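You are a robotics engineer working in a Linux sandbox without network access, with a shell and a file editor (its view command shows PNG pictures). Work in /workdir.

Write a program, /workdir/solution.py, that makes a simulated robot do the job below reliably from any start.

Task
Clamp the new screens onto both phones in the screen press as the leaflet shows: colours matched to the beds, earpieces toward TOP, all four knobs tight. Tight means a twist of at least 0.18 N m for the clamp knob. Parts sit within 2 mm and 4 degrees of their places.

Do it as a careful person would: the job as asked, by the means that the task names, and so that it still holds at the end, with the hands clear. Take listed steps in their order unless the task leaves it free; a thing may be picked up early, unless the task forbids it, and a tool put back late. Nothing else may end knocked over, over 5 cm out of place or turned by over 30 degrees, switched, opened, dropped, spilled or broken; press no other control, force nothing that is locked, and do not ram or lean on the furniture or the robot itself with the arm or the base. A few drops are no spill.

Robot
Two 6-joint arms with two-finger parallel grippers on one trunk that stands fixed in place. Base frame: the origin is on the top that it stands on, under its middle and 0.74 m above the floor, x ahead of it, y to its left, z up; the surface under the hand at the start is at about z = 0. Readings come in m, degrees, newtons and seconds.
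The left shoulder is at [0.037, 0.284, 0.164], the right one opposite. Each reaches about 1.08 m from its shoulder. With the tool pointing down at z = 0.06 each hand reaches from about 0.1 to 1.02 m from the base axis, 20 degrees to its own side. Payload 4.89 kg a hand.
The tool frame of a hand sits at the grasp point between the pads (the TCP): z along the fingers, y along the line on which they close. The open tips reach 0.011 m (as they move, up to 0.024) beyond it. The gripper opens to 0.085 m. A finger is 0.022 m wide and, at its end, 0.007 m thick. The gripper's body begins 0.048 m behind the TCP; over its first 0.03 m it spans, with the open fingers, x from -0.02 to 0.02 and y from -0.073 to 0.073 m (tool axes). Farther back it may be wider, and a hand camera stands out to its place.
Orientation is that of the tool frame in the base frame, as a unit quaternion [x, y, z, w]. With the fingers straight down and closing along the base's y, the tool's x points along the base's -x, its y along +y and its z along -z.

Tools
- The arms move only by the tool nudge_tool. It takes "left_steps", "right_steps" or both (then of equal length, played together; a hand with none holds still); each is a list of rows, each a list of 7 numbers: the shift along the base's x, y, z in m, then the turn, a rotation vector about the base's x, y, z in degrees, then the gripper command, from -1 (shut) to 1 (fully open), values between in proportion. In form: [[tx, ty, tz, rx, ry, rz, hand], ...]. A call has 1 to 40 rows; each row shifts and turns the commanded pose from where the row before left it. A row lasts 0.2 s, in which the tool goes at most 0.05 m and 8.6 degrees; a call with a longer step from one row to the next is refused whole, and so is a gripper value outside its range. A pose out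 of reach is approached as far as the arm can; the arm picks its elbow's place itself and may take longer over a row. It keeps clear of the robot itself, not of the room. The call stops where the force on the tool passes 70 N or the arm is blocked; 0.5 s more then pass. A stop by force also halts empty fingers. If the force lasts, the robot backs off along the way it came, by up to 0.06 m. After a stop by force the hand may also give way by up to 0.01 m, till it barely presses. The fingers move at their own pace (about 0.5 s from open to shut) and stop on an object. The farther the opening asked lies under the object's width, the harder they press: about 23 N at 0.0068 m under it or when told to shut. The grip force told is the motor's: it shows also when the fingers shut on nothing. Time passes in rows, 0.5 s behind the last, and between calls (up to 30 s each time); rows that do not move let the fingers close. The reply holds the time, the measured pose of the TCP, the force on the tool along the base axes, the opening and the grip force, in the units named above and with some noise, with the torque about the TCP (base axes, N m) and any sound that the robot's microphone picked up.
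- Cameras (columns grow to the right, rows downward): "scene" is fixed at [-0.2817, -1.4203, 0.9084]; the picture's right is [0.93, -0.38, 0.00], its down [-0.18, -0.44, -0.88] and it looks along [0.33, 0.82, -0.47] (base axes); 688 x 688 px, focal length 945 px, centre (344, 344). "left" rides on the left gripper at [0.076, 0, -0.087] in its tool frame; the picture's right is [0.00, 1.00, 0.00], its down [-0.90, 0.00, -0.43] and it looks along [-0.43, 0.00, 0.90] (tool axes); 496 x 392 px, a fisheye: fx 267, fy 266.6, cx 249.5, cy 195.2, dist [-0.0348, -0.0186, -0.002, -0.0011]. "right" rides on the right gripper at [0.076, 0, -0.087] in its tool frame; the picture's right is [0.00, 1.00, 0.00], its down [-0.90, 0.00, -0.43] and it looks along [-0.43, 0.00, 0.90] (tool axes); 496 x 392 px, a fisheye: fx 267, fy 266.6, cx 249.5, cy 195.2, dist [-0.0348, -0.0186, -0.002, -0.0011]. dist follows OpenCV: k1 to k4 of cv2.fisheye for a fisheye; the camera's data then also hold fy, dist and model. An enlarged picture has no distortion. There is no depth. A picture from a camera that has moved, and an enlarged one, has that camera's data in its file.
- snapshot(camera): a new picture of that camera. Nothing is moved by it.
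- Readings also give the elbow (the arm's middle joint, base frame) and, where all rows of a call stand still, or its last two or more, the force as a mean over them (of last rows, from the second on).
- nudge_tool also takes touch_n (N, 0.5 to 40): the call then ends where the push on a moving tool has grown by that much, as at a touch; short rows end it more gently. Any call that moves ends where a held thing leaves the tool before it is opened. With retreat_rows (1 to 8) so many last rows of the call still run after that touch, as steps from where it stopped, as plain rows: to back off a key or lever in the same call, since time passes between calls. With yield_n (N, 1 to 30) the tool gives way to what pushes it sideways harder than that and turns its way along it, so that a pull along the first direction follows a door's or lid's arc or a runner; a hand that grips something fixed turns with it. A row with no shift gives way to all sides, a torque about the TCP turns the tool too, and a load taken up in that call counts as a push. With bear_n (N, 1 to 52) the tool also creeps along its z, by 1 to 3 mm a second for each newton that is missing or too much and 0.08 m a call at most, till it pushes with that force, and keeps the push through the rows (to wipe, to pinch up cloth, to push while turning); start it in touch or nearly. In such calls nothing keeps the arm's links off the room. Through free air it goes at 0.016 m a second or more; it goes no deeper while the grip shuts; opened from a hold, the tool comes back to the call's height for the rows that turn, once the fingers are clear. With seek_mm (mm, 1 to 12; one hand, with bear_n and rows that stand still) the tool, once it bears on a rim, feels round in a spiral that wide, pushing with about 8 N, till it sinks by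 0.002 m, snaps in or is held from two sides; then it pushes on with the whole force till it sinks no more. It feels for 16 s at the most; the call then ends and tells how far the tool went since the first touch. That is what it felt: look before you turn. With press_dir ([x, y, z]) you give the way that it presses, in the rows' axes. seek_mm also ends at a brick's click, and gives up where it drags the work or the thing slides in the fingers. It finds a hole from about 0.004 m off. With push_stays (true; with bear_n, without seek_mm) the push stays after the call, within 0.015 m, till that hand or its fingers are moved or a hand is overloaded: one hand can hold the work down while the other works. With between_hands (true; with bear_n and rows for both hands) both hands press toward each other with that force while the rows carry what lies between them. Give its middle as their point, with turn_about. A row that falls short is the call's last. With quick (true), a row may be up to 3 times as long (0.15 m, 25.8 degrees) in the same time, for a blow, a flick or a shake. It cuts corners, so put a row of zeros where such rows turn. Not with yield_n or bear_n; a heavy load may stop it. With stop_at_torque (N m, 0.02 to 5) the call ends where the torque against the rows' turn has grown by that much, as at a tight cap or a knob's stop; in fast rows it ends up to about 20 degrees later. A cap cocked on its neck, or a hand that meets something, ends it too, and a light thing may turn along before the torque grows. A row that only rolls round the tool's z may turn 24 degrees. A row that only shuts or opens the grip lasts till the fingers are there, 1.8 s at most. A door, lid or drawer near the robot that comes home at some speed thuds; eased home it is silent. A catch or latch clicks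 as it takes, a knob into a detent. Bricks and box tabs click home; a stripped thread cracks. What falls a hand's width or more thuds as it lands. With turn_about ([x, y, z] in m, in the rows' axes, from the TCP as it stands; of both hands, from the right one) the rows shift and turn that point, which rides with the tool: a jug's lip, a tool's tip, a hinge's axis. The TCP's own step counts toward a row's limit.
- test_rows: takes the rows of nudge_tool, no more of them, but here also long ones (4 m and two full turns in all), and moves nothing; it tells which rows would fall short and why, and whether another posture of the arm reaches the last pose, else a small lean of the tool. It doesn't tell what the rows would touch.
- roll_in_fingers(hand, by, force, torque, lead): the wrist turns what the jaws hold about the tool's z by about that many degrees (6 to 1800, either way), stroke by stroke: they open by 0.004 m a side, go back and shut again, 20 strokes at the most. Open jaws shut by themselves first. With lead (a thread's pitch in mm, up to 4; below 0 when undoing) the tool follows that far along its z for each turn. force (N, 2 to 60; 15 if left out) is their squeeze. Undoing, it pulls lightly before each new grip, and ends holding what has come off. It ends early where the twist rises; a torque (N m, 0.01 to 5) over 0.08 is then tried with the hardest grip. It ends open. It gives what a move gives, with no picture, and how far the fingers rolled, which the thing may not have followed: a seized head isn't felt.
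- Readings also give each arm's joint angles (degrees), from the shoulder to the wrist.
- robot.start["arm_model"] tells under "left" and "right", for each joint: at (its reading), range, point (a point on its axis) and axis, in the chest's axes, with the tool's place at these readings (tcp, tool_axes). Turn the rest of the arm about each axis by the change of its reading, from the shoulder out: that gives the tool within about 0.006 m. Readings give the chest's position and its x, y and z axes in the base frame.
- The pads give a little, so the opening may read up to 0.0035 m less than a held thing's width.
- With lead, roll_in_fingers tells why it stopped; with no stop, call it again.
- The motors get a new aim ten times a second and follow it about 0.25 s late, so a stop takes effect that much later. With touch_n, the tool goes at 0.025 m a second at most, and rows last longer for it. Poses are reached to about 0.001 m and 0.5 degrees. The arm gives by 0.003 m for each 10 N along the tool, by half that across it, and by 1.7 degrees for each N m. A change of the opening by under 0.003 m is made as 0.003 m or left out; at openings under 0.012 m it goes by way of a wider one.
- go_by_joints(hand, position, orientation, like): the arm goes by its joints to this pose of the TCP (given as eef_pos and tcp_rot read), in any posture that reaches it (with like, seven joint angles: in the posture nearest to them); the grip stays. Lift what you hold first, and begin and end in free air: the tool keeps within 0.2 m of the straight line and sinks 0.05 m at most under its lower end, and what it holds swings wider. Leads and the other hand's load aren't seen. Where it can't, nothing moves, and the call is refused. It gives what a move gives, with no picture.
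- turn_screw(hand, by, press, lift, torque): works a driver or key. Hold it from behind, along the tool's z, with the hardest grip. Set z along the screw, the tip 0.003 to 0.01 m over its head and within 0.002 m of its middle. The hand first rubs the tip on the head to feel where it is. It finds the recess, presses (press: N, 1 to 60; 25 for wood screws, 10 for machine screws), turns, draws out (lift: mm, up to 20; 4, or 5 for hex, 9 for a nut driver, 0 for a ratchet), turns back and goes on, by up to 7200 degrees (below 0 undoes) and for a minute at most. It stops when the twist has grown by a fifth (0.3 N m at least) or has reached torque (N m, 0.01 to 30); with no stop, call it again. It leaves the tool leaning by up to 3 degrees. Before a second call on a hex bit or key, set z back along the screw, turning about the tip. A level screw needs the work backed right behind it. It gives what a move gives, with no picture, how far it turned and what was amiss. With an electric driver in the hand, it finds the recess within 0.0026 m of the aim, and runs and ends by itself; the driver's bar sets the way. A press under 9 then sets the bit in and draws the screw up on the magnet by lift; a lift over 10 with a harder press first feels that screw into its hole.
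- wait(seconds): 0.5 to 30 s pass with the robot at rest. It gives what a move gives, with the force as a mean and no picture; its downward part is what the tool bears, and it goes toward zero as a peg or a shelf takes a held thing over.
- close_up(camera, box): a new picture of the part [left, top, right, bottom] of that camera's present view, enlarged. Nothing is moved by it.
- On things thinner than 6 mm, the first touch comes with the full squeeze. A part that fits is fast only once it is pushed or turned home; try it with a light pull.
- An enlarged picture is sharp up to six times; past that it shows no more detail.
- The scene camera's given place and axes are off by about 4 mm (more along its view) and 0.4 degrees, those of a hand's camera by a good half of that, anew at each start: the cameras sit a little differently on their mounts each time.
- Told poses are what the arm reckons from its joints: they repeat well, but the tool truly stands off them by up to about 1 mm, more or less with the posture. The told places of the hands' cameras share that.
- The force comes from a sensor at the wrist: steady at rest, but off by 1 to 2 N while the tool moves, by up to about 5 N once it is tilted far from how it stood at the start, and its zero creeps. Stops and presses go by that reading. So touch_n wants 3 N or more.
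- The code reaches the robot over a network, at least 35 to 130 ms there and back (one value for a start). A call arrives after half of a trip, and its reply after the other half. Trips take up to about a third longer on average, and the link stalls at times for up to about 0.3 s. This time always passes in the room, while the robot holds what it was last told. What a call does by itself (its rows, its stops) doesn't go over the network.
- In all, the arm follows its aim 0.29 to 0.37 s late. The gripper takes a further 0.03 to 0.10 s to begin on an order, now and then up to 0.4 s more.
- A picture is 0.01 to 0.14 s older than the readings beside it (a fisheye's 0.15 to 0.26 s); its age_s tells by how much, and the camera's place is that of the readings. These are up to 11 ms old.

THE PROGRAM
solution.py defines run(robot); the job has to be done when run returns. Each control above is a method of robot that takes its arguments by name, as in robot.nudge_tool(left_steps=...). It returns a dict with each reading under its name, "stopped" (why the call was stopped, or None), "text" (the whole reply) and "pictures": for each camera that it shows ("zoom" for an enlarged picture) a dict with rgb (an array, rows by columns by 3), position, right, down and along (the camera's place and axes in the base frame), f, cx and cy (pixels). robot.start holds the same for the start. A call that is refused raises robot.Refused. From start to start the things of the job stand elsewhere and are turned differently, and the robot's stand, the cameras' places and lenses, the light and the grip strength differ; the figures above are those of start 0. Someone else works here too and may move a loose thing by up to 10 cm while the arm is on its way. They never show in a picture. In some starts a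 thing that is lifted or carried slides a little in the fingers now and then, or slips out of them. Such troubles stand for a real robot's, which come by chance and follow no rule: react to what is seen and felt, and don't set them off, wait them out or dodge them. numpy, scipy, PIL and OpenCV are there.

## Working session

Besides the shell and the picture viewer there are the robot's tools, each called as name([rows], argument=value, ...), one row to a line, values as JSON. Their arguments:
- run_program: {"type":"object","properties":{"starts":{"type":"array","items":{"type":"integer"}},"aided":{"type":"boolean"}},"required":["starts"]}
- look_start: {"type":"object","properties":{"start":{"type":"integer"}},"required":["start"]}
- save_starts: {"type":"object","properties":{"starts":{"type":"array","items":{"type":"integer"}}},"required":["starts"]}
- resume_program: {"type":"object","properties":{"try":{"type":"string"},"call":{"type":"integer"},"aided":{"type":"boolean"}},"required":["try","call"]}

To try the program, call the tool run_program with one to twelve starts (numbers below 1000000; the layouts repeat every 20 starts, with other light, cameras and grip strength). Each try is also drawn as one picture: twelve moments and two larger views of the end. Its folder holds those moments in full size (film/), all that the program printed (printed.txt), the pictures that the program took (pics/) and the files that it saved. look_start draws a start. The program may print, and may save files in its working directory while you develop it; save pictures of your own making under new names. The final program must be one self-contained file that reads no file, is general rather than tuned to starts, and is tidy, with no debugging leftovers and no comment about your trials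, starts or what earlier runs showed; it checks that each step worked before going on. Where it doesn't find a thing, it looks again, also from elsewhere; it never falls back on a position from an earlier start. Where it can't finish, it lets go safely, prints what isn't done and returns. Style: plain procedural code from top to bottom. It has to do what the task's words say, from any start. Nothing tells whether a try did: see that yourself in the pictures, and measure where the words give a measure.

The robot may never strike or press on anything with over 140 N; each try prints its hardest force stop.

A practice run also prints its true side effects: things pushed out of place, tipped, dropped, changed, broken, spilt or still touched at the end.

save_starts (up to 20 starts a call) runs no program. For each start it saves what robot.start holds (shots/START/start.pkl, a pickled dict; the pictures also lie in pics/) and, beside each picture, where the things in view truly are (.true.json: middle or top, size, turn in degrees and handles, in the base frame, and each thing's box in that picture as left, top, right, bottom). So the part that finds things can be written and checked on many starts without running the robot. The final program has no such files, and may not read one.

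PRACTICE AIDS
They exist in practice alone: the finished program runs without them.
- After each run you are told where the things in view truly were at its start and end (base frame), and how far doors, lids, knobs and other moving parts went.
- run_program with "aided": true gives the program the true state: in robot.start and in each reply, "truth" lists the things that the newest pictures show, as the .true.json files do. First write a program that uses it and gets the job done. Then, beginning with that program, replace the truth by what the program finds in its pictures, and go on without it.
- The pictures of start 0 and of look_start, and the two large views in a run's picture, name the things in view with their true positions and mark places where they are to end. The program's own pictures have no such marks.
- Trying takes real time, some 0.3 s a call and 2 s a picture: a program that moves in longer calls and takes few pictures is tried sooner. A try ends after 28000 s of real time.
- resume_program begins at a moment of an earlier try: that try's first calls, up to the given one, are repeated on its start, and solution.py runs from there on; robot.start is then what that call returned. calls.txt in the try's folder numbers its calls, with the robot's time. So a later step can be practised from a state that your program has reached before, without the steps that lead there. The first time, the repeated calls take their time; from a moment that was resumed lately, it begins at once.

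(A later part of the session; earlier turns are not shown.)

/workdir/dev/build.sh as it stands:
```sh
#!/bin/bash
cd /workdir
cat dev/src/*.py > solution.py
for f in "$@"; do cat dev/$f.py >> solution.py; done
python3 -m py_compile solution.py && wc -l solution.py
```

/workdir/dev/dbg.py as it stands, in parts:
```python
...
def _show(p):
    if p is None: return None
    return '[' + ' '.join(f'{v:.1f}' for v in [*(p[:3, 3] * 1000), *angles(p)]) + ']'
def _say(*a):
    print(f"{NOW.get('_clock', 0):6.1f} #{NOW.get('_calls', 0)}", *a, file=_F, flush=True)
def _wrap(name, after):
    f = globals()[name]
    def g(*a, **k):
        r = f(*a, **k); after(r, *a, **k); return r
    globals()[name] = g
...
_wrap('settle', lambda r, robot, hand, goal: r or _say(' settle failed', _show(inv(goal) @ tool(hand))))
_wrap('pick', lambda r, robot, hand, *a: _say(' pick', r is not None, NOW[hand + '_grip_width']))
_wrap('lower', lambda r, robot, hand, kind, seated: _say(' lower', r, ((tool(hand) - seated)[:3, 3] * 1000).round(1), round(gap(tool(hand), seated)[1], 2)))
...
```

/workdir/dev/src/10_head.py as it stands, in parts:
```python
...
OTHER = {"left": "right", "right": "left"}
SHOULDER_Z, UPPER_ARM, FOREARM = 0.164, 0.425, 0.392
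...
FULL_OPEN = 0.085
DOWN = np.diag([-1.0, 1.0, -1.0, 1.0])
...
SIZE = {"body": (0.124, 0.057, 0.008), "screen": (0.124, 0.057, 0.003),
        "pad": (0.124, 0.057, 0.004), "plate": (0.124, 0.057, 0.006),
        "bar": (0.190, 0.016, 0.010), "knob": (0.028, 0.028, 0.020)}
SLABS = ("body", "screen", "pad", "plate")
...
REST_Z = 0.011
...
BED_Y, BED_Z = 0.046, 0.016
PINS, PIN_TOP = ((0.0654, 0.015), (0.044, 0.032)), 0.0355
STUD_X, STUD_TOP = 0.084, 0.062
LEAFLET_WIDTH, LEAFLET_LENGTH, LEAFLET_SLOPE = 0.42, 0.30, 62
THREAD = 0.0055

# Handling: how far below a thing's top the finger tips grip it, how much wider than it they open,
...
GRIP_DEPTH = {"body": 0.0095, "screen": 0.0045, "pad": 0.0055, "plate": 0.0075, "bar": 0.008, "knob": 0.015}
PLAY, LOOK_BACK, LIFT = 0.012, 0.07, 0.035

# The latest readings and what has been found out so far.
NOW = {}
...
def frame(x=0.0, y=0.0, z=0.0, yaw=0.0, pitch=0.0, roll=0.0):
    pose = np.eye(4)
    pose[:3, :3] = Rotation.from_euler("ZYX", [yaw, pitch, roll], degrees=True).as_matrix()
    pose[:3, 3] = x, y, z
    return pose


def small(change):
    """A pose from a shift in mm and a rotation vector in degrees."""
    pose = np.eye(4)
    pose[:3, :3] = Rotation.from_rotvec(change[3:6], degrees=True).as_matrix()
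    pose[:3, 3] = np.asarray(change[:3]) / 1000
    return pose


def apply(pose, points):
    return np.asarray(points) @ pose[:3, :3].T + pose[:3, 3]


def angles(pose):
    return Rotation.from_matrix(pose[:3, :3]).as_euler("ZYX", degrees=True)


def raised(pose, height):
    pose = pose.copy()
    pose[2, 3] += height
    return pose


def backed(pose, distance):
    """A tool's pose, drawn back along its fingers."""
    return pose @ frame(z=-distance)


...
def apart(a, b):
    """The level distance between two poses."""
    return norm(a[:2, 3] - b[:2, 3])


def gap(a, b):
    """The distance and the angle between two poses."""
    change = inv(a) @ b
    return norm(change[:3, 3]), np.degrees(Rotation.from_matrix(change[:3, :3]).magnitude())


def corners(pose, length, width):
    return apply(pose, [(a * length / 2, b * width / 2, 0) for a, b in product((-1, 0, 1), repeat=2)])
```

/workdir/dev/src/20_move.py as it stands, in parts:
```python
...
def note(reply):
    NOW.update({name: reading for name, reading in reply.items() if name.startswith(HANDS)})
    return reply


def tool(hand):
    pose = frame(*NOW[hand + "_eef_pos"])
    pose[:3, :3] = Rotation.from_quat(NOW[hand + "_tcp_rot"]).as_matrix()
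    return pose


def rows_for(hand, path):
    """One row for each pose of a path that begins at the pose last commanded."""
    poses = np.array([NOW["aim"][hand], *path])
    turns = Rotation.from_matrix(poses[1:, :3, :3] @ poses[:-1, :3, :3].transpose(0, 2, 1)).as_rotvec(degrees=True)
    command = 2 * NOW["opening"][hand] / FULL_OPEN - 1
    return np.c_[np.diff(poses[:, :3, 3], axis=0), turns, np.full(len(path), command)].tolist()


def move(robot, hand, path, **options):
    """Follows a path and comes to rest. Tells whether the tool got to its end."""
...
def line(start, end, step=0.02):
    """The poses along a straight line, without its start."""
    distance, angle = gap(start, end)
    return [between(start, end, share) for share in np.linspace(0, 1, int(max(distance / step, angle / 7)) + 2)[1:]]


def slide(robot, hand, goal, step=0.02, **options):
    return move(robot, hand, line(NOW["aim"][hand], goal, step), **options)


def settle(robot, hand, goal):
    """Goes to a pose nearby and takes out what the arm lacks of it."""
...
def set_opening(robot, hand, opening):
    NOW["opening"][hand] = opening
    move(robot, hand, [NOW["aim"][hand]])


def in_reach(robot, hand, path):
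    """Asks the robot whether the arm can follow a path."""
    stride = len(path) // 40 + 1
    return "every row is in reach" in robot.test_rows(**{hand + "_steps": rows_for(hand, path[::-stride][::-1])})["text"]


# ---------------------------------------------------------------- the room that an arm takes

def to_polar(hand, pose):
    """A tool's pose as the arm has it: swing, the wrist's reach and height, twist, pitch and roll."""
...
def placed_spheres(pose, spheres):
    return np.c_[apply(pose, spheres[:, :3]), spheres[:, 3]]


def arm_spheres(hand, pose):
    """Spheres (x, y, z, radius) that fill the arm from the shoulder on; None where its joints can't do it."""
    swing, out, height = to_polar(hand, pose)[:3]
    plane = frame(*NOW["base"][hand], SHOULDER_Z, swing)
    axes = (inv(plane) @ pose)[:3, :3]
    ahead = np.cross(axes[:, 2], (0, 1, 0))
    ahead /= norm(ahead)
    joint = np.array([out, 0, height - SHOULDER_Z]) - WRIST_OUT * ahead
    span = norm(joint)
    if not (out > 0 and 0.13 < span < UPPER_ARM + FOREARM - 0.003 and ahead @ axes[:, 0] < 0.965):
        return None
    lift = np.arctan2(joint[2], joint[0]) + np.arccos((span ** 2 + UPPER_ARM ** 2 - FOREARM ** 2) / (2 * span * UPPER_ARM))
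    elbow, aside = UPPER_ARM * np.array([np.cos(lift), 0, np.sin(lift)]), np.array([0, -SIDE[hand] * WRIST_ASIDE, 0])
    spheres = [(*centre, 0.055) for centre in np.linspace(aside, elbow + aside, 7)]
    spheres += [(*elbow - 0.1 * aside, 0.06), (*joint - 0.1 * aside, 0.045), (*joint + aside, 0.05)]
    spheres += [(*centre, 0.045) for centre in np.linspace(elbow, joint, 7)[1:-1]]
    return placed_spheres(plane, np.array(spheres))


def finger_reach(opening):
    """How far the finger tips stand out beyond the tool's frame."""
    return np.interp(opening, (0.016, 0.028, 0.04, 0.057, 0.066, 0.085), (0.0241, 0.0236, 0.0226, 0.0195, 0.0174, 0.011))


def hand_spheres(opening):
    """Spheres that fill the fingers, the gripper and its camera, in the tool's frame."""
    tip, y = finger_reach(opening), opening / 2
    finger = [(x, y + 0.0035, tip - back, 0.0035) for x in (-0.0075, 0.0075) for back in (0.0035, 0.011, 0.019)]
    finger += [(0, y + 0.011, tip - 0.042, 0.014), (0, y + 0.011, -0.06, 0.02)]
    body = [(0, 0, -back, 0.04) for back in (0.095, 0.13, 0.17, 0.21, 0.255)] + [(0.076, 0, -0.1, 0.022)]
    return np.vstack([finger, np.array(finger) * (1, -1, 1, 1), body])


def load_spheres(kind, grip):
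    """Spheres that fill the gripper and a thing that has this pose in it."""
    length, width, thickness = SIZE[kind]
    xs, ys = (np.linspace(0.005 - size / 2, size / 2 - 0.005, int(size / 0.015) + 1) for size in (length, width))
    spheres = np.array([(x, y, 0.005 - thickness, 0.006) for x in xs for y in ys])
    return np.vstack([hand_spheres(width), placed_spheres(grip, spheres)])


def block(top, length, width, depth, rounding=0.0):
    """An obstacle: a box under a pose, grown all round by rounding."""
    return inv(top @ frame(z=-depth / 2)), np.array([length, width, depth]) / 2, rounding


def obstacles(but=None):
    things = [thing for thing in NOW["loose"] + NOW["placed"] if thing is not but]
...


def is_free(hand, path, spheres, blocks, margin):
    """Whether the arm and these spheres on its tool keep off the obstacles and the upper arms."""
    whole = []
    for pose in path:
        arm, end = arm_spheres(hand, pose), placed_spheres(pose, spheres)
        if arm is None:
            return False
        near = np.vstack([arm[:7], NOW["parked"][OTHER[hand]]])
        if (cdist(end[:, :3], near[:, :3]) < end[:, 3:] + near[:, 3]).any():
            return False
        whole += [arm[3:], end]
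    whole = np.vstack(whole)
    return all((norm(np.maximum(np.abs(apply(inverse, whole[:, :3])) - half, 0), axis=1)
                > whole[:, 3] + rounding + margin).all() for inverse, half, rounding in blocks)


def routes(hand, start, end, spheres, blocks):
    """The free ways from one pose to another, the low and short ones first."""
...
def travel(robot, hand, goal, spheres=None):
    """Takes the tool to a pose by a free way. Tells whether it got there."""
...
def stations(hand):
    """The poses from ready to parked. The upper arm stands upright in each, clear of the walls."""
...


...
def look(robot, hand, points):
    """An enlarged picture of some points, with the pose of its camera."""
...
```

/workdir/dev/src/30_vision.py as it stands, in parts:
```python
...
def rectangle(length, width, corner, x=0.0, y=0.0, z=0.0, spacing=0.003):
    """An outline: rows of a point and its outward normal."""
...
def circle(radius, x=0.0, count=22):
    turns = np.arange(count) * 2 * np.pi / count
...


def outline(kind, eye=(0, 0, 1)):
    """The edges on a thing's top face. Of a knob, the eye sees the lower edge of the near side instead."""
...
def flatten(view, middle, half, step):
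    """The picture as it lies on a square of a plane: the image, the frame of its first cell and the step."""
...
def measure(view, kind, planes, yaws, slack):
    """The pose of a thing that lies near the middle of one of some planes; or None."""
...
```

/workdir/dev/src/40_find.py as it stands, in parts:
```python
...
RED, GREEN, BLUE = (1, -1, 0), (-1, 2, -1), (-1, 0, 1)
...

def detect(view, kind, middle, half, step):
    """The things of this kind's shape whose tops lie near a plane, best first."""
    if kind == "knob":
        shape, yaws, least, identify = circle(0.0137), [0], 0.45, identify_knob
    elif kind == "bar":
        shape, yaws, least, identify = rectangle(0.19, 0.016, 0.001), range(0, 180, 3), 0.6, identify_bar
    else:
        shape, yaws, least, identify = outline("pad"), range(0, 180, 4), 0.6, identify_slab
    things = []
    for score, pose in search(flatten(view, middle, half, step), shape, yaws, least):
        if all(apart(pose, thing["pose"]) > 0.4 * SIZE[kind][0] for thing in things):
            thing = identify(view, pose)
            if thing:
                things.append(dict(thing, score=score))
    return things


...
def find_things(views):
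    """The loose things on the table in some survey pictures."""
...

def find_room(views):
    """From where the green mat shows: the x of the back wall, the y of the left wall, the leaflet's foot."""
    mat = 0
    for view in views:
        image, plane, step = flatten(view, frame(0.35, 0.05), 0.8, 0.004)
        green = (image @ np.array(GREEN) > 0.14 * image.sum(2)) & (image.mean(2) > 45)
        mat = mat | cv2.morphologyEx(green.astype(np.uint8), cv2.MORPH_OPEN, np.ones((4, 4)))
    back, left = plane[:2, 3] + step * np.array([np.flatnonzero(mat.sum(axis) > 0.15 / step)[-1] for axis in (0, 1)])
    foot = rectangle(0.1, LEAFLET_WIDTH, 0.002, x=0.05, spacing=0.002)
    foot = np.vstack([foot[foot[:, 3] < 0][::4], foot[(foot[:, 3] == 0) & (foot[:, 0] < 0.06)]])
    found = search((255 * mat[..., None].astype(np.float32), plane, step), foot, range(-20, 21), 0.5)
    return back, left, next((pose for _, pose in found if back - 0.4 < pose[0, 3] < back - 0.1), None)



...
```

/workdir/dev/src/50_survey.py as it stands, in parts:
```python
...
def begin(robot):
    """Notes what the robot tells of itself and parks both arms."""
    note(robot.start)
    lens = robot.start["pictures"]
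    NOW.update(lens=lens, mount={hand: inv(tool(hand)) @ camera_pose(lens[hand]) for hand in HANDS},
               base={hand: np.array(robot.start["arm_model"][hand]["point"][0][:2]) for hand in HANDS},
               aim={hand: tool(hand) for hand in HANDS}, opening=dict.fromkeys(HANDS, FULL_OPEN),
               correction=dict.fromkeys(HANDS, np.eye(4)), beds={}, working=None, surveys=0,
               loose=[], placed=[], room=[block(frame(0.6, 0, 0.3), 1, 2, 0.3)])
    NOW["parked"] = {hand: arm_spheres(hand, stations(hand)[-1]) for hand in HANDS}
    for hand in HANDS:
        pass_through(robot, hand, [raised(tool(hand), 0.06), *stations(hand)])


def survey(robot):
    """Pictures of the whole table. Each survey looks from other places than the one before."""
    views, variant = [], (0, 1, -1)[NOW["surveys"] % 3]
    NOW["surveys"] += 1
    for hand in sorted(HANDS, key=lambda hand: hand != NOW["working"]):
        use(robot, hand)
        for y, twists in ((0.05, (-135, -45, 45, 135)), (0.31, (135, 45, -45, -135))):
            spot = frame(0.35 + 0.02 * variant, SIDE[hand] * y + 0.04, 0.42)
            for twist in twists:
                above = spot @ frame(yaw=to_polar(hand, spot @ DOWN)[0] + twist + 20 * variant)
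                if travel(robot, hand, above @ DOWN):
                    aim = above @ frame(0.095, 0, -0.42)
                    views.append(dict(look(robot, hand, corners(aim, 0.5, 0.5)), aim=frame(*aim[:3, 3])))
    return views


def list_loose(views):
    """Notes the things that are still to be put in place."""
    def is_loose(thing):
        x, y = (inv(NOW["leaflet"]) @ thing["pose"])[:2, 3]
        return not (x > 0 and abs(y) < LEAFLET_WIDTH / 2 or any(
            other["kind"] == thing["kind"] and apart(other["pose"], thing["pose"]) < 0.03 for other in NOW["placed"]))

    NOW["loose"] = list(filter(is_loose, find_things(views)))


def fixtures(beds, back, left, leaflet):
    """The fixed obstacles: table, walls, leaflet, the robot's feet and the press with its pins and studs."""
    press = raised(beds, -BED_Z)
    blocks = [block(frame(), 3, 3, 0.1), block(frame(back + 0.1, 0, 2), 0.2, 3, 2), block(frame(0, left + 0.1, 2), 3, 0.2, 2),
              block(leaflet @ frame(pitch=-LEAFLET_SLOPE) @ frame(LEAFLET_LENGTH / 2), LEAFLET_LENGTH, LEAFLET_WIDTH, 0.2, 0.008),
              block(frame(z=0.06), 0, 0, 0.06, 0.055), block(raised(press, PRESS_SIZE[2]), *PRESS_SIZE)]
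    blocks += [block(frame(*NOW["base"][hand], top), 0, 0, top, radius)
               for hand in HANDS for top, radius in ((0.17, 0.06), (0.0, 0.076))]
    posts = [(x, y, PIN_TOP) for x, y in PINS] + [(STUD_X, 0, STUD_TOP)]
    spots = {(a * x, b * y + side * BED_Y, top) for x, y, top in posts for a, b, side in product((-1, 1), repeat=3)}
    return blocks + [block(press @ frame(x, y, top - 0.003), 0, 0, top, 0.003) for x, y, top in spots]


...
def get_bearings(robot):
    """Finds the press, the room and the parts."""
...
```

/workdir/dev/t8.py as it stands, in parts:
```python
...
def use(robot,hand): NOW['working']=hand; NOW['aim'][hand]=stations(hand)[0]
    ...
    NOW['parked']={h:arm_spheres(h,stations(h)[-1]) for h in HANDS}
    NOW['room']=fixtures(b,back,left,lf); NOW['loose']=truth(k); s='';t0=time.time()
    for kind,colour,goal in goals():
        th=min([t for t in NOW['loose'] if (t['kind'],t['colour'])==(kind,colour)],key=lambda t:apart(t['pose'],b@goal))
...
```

```bash
cd /workdir; python3 - <<'E'
p='dev/src/20_move.py'; s=open(p).read()
def rep(a,b):
    global s
    assert a in s, a
    s=s.replace(a,b)
rep(s[s.index('def in_reach'):s.index('# ---------------------------------------------------------------- the room')],'''def in_reach(robot, hand, *paths):
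    """Asks the robot whether the arm can follow these paths, one after the other."""
    stride = sum(map(len, paths)) // (40 - len(paths)) + 1
    rows = rows_for(hand, [pose for path in paths for pose in path[::-stride][::-1]])
    if norm(np.array(rows)[:, 3:6], axis=1).sum() > 700:
        return False
    return "every row is in reach" in robot.test_rows(**{hand + "_steps": rows})["text"]


''')
rep('''    return np.c_[apply(pose, spheres[:, :3]), spheres[:, 3]]''','''    return np.c_[apply(pose, spheres[:, :3]), spheres[:, 3:]]''')
rep('0.13 < span','0.145 < span')
rep('''    """Spheres (x, y, z, radius) that fill the arm from the shoulder on; None where its joints can't do it."""''','''    """Spheres (x, y, z, radius) that fill the arm from its foot on; None where its joints can't do it."""''')
rep('''    spheres = [(*centre, 0.055) for centre in np.linspace(aside, elbow + aside, 7)]
''','''    spheres = [(0, 0, -SHOULDER_Z, 0.076)] + [(0, 0, z, 0.06) for z in np.linspace(-0.12, 0, 4)]
    spheres += [(*centre, 0.055) for centre in np.linspace(aside, elbow + aside, 7)]
''')
rep('''    """Spheres that fill the fingers, the gripper and its camera, in the tool's frame."""''','''    """Spheres that fill the fingers, the gripper and its camera, in the tool's frame.
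    The last column is the distance that the robot keeps between them and its own arms."""''')
rep('''    return np.vstack([finger, np.array(finger) * (1, -1, 1, 1), body])''','''    spheres = np.vstack([finger, np.array(finger) * (1, -1, 1, 1), body])
    return np.c_[spheres, np.full(len(spheres), 0.025)]''')
rep('''(x, y, 0.005 - thickness, 0.006) for''','''(x, y, 0.005 - thickness, 0.006, 0) for''')
rep('''        near = np.vstack([arm[:7], NOW["parked"][OTHER[hand]]])
        if (cdist(end[:, :3], near[:, :3]) < end[:, 3:] + near[:, 3]).any():
            return False
        whole += [arm[3:], end]''','''        near = np.vstack([arm[:12], NOW["parked"][OTHER[hand]]])
        if (cdist(end[:, :3], near[:, :3]) < end[:, 3:].sum(1, keepdims=True) + near[:, 3]).any():
            return False
        whole += [arm[8:], end[:, :4]]''')
rep("keep off the obstacles and the upper arms.","keep off the obstacles and the robot itself.")
open(p,'w').write(s)

p='dev/src/40_find.py'; s=open(p).read()
rep(s[s.index('def find_room'):s.index('    back, left = plane')],'''def find_mat(views):
    """Where the bare green mat shows: a mask, the frame of its first cell and the step."""
    mat = 0
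    for view in views:
        image, plane, step = flatten(view, frame(0.35, 0.05), 0.8, 0.004)
        green = (image @ np.array(GREEN) > 0.14 * image.sum(2)) & (image.mean(2) > 45)
        mat = mat | cv2.morphologyEx(green.astype(np.uint8), cv2.MORPH_OPEN, np.ones((4, 4)))
    return mat, plane, step


def find_room(mat, plane, step):
    """From the mat's outline: the x of the back wall, the y of the left wall and the leaflet's foot."""
''')
rep('''def detect(view, kind, middle, half, step):
    """The things of this kind's shape whose tops lie near a plane, best first."""
    if kind == "knob":
        shape, yaws, least, identify = circle(0.0137), [0], 0.45, identify_knob
    elif kind == "bar":
        shape, yaws, least, identify = rectangle(0.19, 0.016, 0.001), range(0, 180, 3), 0.6, identify_bar
    else:
        shape, yaws, least, identify = outline("pad"), range(0, 180, 4), 0.6, identify_slab
''','''def identify(view, kind, pose):
    """What lies at a pose that has this kind's shape; or None."""
    return {"knob": identify_knob, "bar": identify_bar}.get(kind, identify_slab)(view, pose)


def detect(view, kind, middle, half, step):
    """The things of this kind's shape whose tops lie near a plane, best first."""
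    if kind == "knob":
        shape, yaws, least = circle(0.0137), [0], 0.45
    elif kind == "bar":
        shape, yaws, least = rectangle(0.19, 0.016, 0.001), range(0, 180, 3), 0.6
    else:
        shape, yaws, least = outline("pad"), range(0, 180, 4), 0.6
''')
rep("thing = identify(view, pose)","thing = identify(view, kind, pose)")
open(p,'w').write(s)

p='dev/src/50_survey.py'; s=open(p).read()
rep('loose=[], placed=[],','loose=[], placed=[], empty=[],')
rep('''        use(robot, hand)
        for y, twists''','''        use(robot, hand)
        set_opening(robot, hand, FULL_OPEN if tool(hand)[2, 3] > 0.1 else NOW["opening"][hand])
        for y, twists''')
rep(s[s.index('def list_loose'):s.index('def fixtures')],'''def list_loose(views):
    """Notes the things that are still to be put in place: of each sort the best attested, as many as are needed."""
    def near(thing, poses):
        return any(apart(thing["pose"], pose) < 0.03 for pose in poses)

    NOW["mat"], NOW["loose"] = find_mat(views), []
    for thing in sorted(find_things(views), key=lambda thing: near(thing, NOW["empty"])):
        x, y = (inv(NOW["leaflet"]) @ thing["pose"])[:2, 3]
        placed = [other["pose"] for other in NOW["placed"] if other["kind"] == thing["kind"]]
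        known = like(thing, NOW["loose"] + NOW["placed"])
        needed = 4 if thing["kind"] == "knob" else 1 if thing["colour"] else 2
        if len(known) < needed and not near(thing, placed) and not (x > 0 and abs(y) < LEAFLET_WIDTH / 2):
            NOW["loose"].append(thing)


def like(thing, things):
    return [other for other in things if (other["kind"], other["colour"]) == (thing["kind"], thing["colour"])]


''')
rep('''    blocks += [block(frame(*NOW["base"][hand], top), 0, 0, top, radius)
               for hand in HANDS for top, radius in ((0.17, 0.06), (0.0, 0.076))]
''','')
rep("table, walls, leaflet, the robot's feet and the press","table, walls, leaflet, the robot's mast and the press")
rep("find_room(views)","find_room(*find_mat(views))")
open(p,'w').write(s)
E
cat > dev/src/60_job.py <<'E'

# ---------------------------------------------------------------- choosing a hold

def holds(thing):
    """The ways to hold a thing, each with a cost: the tool's pose in the thing's frame. The tool
    may lean about the line on which the fingers close, to reach what lies close to an arm's foot."""
    kind = thing["kind"]
    depth = min(GRIP_DEPTH[kind], thing["pose"][2, 3] - 0.001)
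    turns = range(0, 360, 30) if kind == "knob" else (0, 180)
    offsets = {"knob": (0,), "bar": (0, 20, -20, 45, -45, 90)}.get(kind, (0, 12, -12, 24, -24, 42, -42))
    for turn, lean, offset in product(turns, (0, 15, -15, 30, -30, 45), offsets):
        tip = frame(offset / 1000 - 0.008 * np.sign(lean), 0, 0.011 * abs(np.sin(np.radians(lean))) - depth, pitch=lean)
        cost = abs(lean) / 10 + (lean < 0) + abs(offset) / 8
        yield cost, frame(yaw=turn) @ tip @ frame(z=finger_reach(SIZE[kind][1])) @ DOWN


def alike(kind, pose):
    """The poses in which a thing lies just as it does in this one."""
    turns = {"body": (0,), "screen": (0,), "knob": range(0, 360, 30)}.get(kind, (0, 180))
    return [pose @ frame(yaw=turn) for turn in turns]


def spare_places(kind, near):
    """Poses on the bare mat, in easy reach and close to a pose, where a thing can be set down for a new grip."""
    length, width, thickness = SIZE[kind]
    mat, plane, step = NOW["mat"]
    footprint = rectangle(length + 0.02, width + 0.04, 0, spacing=0.008)[:, :3]
    places = []
    for x, y, turn in product(np.arange(0.15, 0.55, 0.025), np.arange(-0.45, 0.55, 0.025), (0, -45, 45)):
        place = frame(x, y, thickness, angles(near)[0] + turn)
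        columns, rows, _ = np.rint(apply(inv(plane) @ place, np.vstack([footprint, footprint / 2])) / step).astype(int).T
        if mat[rows, columns].all() and all(apart(place, frame(*base)) > 0.22 for base in NOW["base"].values()):
            places.append(place)
    return sorted(places, key=lambda place: apart(place, near))[:40:4]


def hovering(kind, place):
    """A thing's pose above its place, clear of the studs if that is on the press."""
    bottom = place[2, 3] - SIZE[kind][2]
    return raised(place, STUD_TOP + 0.012 - bottom if bottom > BED_Z - 0.003 else 0.035)


def plan_fetch(hand, thing, hold):
    """The free path on which the open fingers come down round a thing; or None."""
    gripped = thing["pose"] @ hold
    path = line(backed(gripped, LOOK_BACK + 0.02), gripped)
    return path if is_free(hand, path[::-1], hand_spheres(SIZE[thing["kind"]][1] + PLAY), obstacles(but=thing), 0) else None


def plan_carry(hand, thing, hold, place):
    """A free path on which a gripped thing gets to a place; or None."""
    kind, blocks = thing["kind"], obstacles(but=thing)
    lifted, above = backed(thing["pose"] @ hold, LIFT), hovering(kind, place) @ hold
    descent = line(above, place @ hold)
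    if not is_free(hand, descent[::-1], hand_spheres(SIZE[kind][1] + PLAY), blocks, 0):
        return None
    carry = next(routes(hand, lifted, above, load_spheres(kind, inv(hold)), blocks), None)
    return carry and carry + descent


def choose_hold(robot, thing, places):
    """The easiest hand, hold and place that the robot can do, with that hand ready; or None.
    places gives for each hand the poses that would do."""
    options = []
    for hand, (cost, hold) in product(HANDS, holds(thing)):
        out, _, twist = to_polar(hand, thing["pose"] @ hold)[1:4]
        options.append((cost + 0.5 * (hand != NOW["working"]) + (out > 0.8) + abs(twist) / 300, hand, hold))
    for _, hand, hold in sorted(options, key=lambda option: option[0]):
        fetch = plan_fetch(hand, thing, hold)
        for place in places[hand] if fetch else []:
            carry = plan_carry(hand, thing, hold, place)
            if not carry:
                continue
            use(robot, hand)
            approach = next(routes(hand, NOW["aim"][hand], fetch[0], hand_spheres(FULL_OPEN), obstacles()), None)
            if not (approach and in_reach(robot, hand, approach, fetch)):
                break
            if in_reach(robot, hand, approach, fetch, carry):
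                return hand, hold, place
    return None


# ---------------------------------------------------------------- picking up and putting down

def holding(hand, kind):
    return NOW["opening"][hand] == 0 and abs(NOW[hand + "_grip_width"] - SIZE[kind][1]) < 0.004


def let_go(robot, hand, kind):
    """Opens the fingers and draws them up."""
    set_opening(robot, hand, SIZE[kind][1] + PLAY)
    slide(robot, hand, raised(NOW["aim"][hand], 0.03), 0.01)


def sight(robot, hand, thing):
    """A thing that should lie about here, as the hand's camera sees it; or None."""
    kind, expected = thing["kind"], thing["pose"]
    length, width, thickness = SIZE[kind]
    view = look(robot, hand, corners(expected, length + 0.03, width + 0.03))
    if kind == "knob":
        pose = measure(view, kind, [expected], [0], (5, 5, 1, 0.1, 0.1, 0.1))
    else:
        planes = [expected] + [raised(expected, bottom + thickness - expected[2, 3]) for bottom in (0, REST_Z, 0.024, PIN_TOP)]
        pose = measure(view, kind, planes, range(-12, 13, 2), (5, 5, 3, 3, 3, 5))
    if pose is None:
        return None
    seen = identify(view, kind, pose)
    if seen is None:
        return dict(thing, pose=pose) if kind != "bar" else None
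    return seen if like(thing, [seen]) else None


def measure_grip(robot, hand, kind):
    """Notes how a held thing sits in the fingers, where it may slide and tip. Tells whether it sits as before."""
    length, width, _ = SIZE[kind]
    before = tool(hand) @ NOW["grip"]
    view = look(robot, hand, corners(before, length + 0.03, width + 0.02))
    if kind == "knob":
        pose = measure(view, kind, [before], [0], (5, 5, 2, 0.1, 0.1, 0.1))
    else:
        planes = [before @ frame(z=-sunk, pitch=tip) for sunk in (0, 0.003) for tip in (0, *range(-30, 31, 4))]
        pose = measure(view, kind, planes, [0], (5, 1, 3, 1.5, 4, 1.5))
    if pose is None:
        return True
    NOW["grip"] = inv(tool(hand)) @ pose
    distance, angle = gap(before, pose)
    return distance < 0.004 and angle < 4


def pick(robot, hand, thing, hold):
    """Grips a thing from where the hand looks at it, and lifts it. Tells whether it is held."""
    kind, gripped = thing["kind"], thing["pose"] @ hold
    if settle(robot, hand, backed(gripped, 0.025)):
        slide(robot, hand, backed(NOW["aim"][hand], -0.025), 0.004, touch_n=5)
    if gap(tool(hand), gripped)[0] < 0.0025:
        set_opening(robot, hand, 0)
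    NOW["grip"] = inv(tool(hand)) @ thing["pose"]
    if not holding(hand, kind):
        set_opening(robot, hand, SIZE[kind][1] + PLAY)
    slide(robot, hand, backed(gripped, LIFT), 0.008)
    return holding(hand, kind)


def lower(robot, hand, kind, seated):
    """Lowers a held thing till it touches. Tells whether the tool got down to where the thing is seated."""
    def is_down():
        return tool(hand)[2, 3] - seated[2, 3] < (0.0025 if kind in SLABS else 0.004)

    if not settle(robot, hand, raised(seated, 0.025)):
        return False
    slide(robot, hand, raised(NOW["aim"][hand], -0.028), 0.002, touch_n=4)
    if kind == "knob" and holding(hand, kind) and not is_down():
        move(robot, hand, [NOW["aim"][hand]] * 6, bear_n=8, seek_mm=4, press_dir=[0, 0, -1])
    return is_down()


def put(robot, hand, kind, place):
    """Carries a held thing to a place and lets go of it once it is seated there. Tells whether it did."""
    above = hovering(kind, place)
    for x, y in ((0, 0), (0, 0), (0, 0), (0.7, 0), (-0.7, 0), (0, 0.7), (0, -0.7)):
        if not (holding(hand, kind) and travel(robot, hand, above @ inv(NOW["grip"]), load_spheres(kind, NOW["grip"]))):
            return False
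        if not measure_grip(robot, hand, kind):
            continue
        seated = place @ small([x, y, 0, 0, 0, 0]) @ inv(NOW["grip"])
        if not is_free(hand, [seated], hand_spheres(SIZE[kind][1] + PLAY), obstacles(), -0.004):
            return False
        if lower(robot, hand, kind, seated) and holding(hand, kind):
            let_go(robot, hand, kind)
            return True
        slide(robot, hand, above @ inv(NOW["grip"]), 0.008)
    return False


def set_aside(robot, hand, thing):
    """Puts a held thing that won't go to its place down again, where it lay or on the bare mat."""
    kind = thing["kind"]
    origin = [thing["pose"]] if thing["pose"][2, 3] - SIZE[kind][2] < REST_Z + 0.002 else []
    for place in spare_places(kind, tool(hand) @ NOW["grip"]) + origin:
        if put(robot, hand, kind, place):
            NOW["loose"].append(dict(thing, pose=place))
        if not holding(hand, kind):
            return
    raise RuntimeError(f"there is no room to put down a {kind}")


def lies_at(thing, place):
    """Whether a thing lies in its place, well within what is allowed."""
    pose = thing["pose"]
    return (apart(pose, place) < 0.0015 and abs(pose[2, 3] - place[2, 3]) < max(0.0025, SIZE[thing["kind"]][2] / 2)
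            and min(gap(pose, turned)[1] for turned in alike(thing["kind"], place)) < 2.5)


def shift(robot, thing, goal):
    """One attempt to take a loose thing to its goal, a pose in the frame of the beds. Tells whether it lies there."""
    kind = thing["kind"]
    goals = {hand: sorted(alike(kind, NOW["beds"][hand] @ goal), key=lambda place: gap(thing["pose"], place)[1])
             for hand in HANDS}
    direct = choose_hold(robot, thing, goals)
    choice = direct or choose_hold(robot, thing, dict.fromkeys(HANDS, spare_places(kind, thing["pose"])))
    if choice:
        hand, hold, place = choice
        travel(robot, hand, backed(thing["pose"] @ hold, LOOK_BACK))
        set_opening(robot, hand, SIZE[kind][1] + PLAY)
    NOW["loose"] = [other for other in NOW["loose"] if other is not thing]
    seen = choice and sight(robot, hand, thing)
    if not seen:
        NOW["empty"].append(thing["pose"])
        return False
    if direct and kind != "knob" and lies_at(seen, place):
        return True
    if gap(seen["pose"], thing["pose"])[1] > 20 or not plan_fetch(hand, seen, hold):
        NOW["loose"].append(seen)
        return False
    if not pick(robot, hand, seen, hold):
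        return False
    if not put(robot, hand, kind, place):
        if holding(hand, kind):
            set_aside(robot, hand, seen)
        return False
    if direct and kind == "knob":
        return run_down(robot, goal)
    travel(robot, hand, backed(place @ hold, LOOK_BACK))
    seen = sight(robot, hand, dict(thing, pose=place))
    if seen and direct and lies_at(seen, place):
        return True
    NOW["loose"] += [seen] if seen else []
    return False


def bring(robot, part):
    """Takes a part to its goal. What isn't where it was last seen is looked for anew."""
    place = NOW["beds"][NOW["working"]] @ part["goal"]
    for _ in range(12):
        things = like(part, NOW["loose"])
        if not things:
            list_loose(survey(robot))
        elif shift(robot, min(things, key=lambda thing: apart(thing["pose"], place)), part["goal"]):
            NOW["placed"].append(dict(part, pose=place))
            return
    raise RuntimeError(f"a {part['kind']} could not be brought to its place")


# ---------------------------------------------------------------- the knobs

def grip_knob(robot, goal):
    """Grips the knob on a stud from straight above. Gives the hand that holds it, or None."""
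    opening = SIZE["knob"][1] + PLAY
    for hand in (NOW["working"], OTHER[NOW["working"]]):
        use(robot, hand)
        stud = frame(*(NOW["beds"][hand] @ goal)[:2, 3], KNOB_GRIP_Z + finger_reach(SIZE["knob"][1]))
        gripped = stud @ frame(yaw=to_polar(hand, stud @ DOWN)[0] + 80) @ DOWN
        if travel(robot, hand, raised(gripped, 0.04)):
            set_opening(robot, hand, opening)
            if settle(robot, hand, raised(gripped, 0.022)):
                slide(robot, hand, raised(NOW["aim"][hand], -0.022), 0.004, touch_n=5)
            if gap(tool(hand), gripped)[0] < 0.003:
                set_opening(robot, hand, 0)
            if holding(hand, "knob"):
                return hand
            let_go(robot, hand, "knob")
    return None


def roll(robot, hand, angle, torque):
    """Turns the gripped knob down its thread. Tells whether its twist rose to the torque first."""
    reply = note(robot.roll_in_fingers(hand=hand, by=angle, force=15, torque=torque, lead=PITCH))
    NOW["aim"][hand], NOW["opening"][hand] = tool(hand), SIZE["knob"][1] + PLAY
    return bool(reply["stopped"])


def run_down(robot, goal):
    """Screws a knob down to just above the bar, so that the bar stays level. Tells whether the knob is there."""
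    hand = grip_knob(robot, goal)
    if hand:
        for _ in range(2):
            if roll(robot, hand, 900, 0.08):
                break
        let_go(robot, hand, "knob")
    return bool(hand)


def holds_twist(robot, hand):
    """Turns the gripped knob on slowly. Tells whether it stood firm against more than the twist asked for."""
    start = NOW["aim"][hand]
    move(robot, hand, [start @ frame(yaw=turn) for turn in np.arange(1, 39)], stop_at_torque=PROOF_TORQUE)
    return "torque" in (NOW["stopped"] or "")


def tighten(robot, knobs):
    """Goes round the knobs, half a turn each, till all stop; then round again till all stand the proof."""
    stopped = [False] * len(knobs)
    for _ in range(16):
        proving, firm = all(stopped), []
        for index, knob in enumerate(knobs):
            hand = grip_knob(robot, knob["goal"])
            if not hand:
                raise RuntimeError("a knob could not be gripped")
            firm.append(proving and holds_twist(robot, hand))
            if not firm[-1]:
                stopped[index] |= roll(robot, hand, 180, TORQUE)
            let_go(robot, hand, "knob")
        if all(firm):
            return
    raise RuntimeError("a knob does not get tight")


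# ---------------------------------------------------------------- the job

def list_parts():
    """The parts in the leaflet's order, each with its goal in the frame of the beds."""
    parts, top = [], 0.0
    for kind, (_, _, thickness) in SIZE.items():
        top += thickness + (THREAD if kind == "knob" else 0)
        for side, x in product((1, -1), (-STUD_X, STUD_X) if kind == "knob" else (0,)):
            colour = ("white" if side == NOW["white_side"] else "black") if kind in ("body", "screen") else None
            parts.append(dict(kind=kind, colour=colour, goal=frame(x, side * BED_Y, top)))
    return parts


def give_up(robot):
    """Sets down what the working hand holds, right where it is, and lifts the hand."""
    hand = NOW["working"]
    if hand and NOW["opening"][hand] == 0:
        slide(robot, hand, raised(NOW["aim"][hand], 0.02 - tool(hand)[2, 3]), 0.004, touch_n=4)
        set_opening(robot, hand, min(NOW[hand + "_grip_width"] + PLAY, FULL_OPEN))
    if hand:
        slide(robot, hand, backed(NOW["aim"][hand], LOOK_BACK), 0.01, touch_n=10)


def run(robot):
    try:
        begin(robot)
        get_bearings(robot)
        parts = list_parts()
        for part in parts:
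            bring(robot, part)
        tighten(robot, parts[-4:])
        travel(robot, NOW["working"], stations(NOW["working"])[0])
        print("Both screens are clamped and all four knobs are tight.")
    except (RuntimeError, robot.Refused) as reason:
        give_up(robot)
        missing = [kind for kind in SIZE if sum(part["kind"] == kind for part in NOW["placed"]) < (4 if kind == "knob" else 2)]
        print(f"Not done: {reason}. The knobs are not tight. Still to be put in place: {', '.join(missing) or 'nothing'}.")
E
python3 - <<'E'
p='/workdir/dev/src/10_head.py'; s=open(p).read()
s=s.replace("THREAD = 0.0055\n","THREAD, PITCH = 0.0055, 1.0\n")
s=s.replace('''PLAY, LOOK_BACK, LIFT = 0.012, 0.07, 0.035
''','''PLAY, LOOK_BACK, LIFT = 0.012, 0.07, 0.035
KNOB_GRIP_Z, TORQUE, PROOF_TORQUE = 0.056, 0.35, 0.27
''')
open(p,'w').write(s)
p='/workdir/dev/src/20_move.py'; s=open(p).read()
s=s.replace("if name.startswith(HANDS)})","if name.startswith((*HANDS, \"stopped\"))})")
open(p,'w').write(s)
p='/workdir/dev/dbg.py'; s=open(p).read()
import re
s=re.sub(r"_wrap\('sight'.*\n","""_wrap('sight', lambda r, robot, hand, thing: _say(f' sight v{len(_LOG)-1}', r and (_show(r['pose']), 'rel', _show(inv(thing['pose']) @ r['pose'])), NOW.pop('_shares', None)))\n""",s)
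s=re.sub(r"_wrap\('measure_grip'.*\n","""_mg = measure_grip
def measure_grip(robot, hand, kind):
    g = NOW['grip']; r = _mg(robot, hand, kind)
    _say(f' grip v{len(_LOG)-1}', r, 'UNSEEN' if g is NOW['grip'] else _show(inv(g) @ NOW['grip']), NOW.pop('_shares', None)); return r
""",s)
s=s.replace("_wrap('pick', lambda r, robot, hand, *a: _say(' pick', r is not None,","_wrap('holds_twist', lambda r, robot, hand: _say(' proof', r, round(to_polar(hand, tool(hand))[3] - 80, 1), NOW[hand + '_ft_torque']))\n_wrap('pick', lambda r, robot, hand, *a: _say(' pick', r,")
open(p,'w').write(s)
p='/workdir/dev/t8.py'; s=open(p).read()
s=s.replace("for kind,colour,goal in goals():","for part in list_parts():\n        kind,colour,goal=part['kind'],part['colour'],part['goal']\n        if not like(part,NOW['loose']): continue")
s=s.replace("NOW['room']=fix","use(None,'left'); NOW['room']=fix")
open(p,'w').write(s)
E
(python3 dev/t8.py 0 1 2 3 4 5 6 7 8 9 > /tmp/a.txt 2>&1 &  python3 dev/t8.py 10 11 12 13 14 15 16 17 18 19 > /tmp/b.txt 2>&1; wait); cat /tmp/a.txt /tmp/b.txt; dev/build.sh dbg
```

```text
0  r r r r r r l l l r l l l l 1.8
1  r r r r r r l l l(bar 15) r l l l r 1.7
2  l l r r r r r r l r(bar 15) r l r l 4.3
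3  r r r l l l l l l r(bar 15) l r l l(knob 15) 8.2
4  l l r r r r l l l l r l r r 1.6
5  l l r r r r l l l r l(knob 15) l r l 1.8
6  l l l(screen 15) l l l l l l(bar 30) l l l l r 1.7
7  r r r r r r r r l r r r l 1.4
8  r r r r r r l l l l l(knob 15) l r l 1.9
9  l l r l l l l l l(bar 15) l l r r r 2.0
10  r r r r r r l l l(bar 30) r l l l r 1.4
11  r r r r r r l l l r l l l r 1.6
12  r r r(screen 15) l l l l l l(bar 15) l r(knob 15) r l(knob 30) l 4.3
13  l l l(screen 15) l l l l l l r r l l l 2.0
14  r r r r r r l l l l l l r l 1.7
15  r r r r l l l l l l l l l r 4.1
16  r r r r r r l l l l l l l r 1.7
17  r r r r r r l l l l l r r l 1.8
18  r r r r r r l l l l l l l r 1.7
19  l l l l l l l r l r r r r l(knob 15) 17.1
1156 solution.py
```

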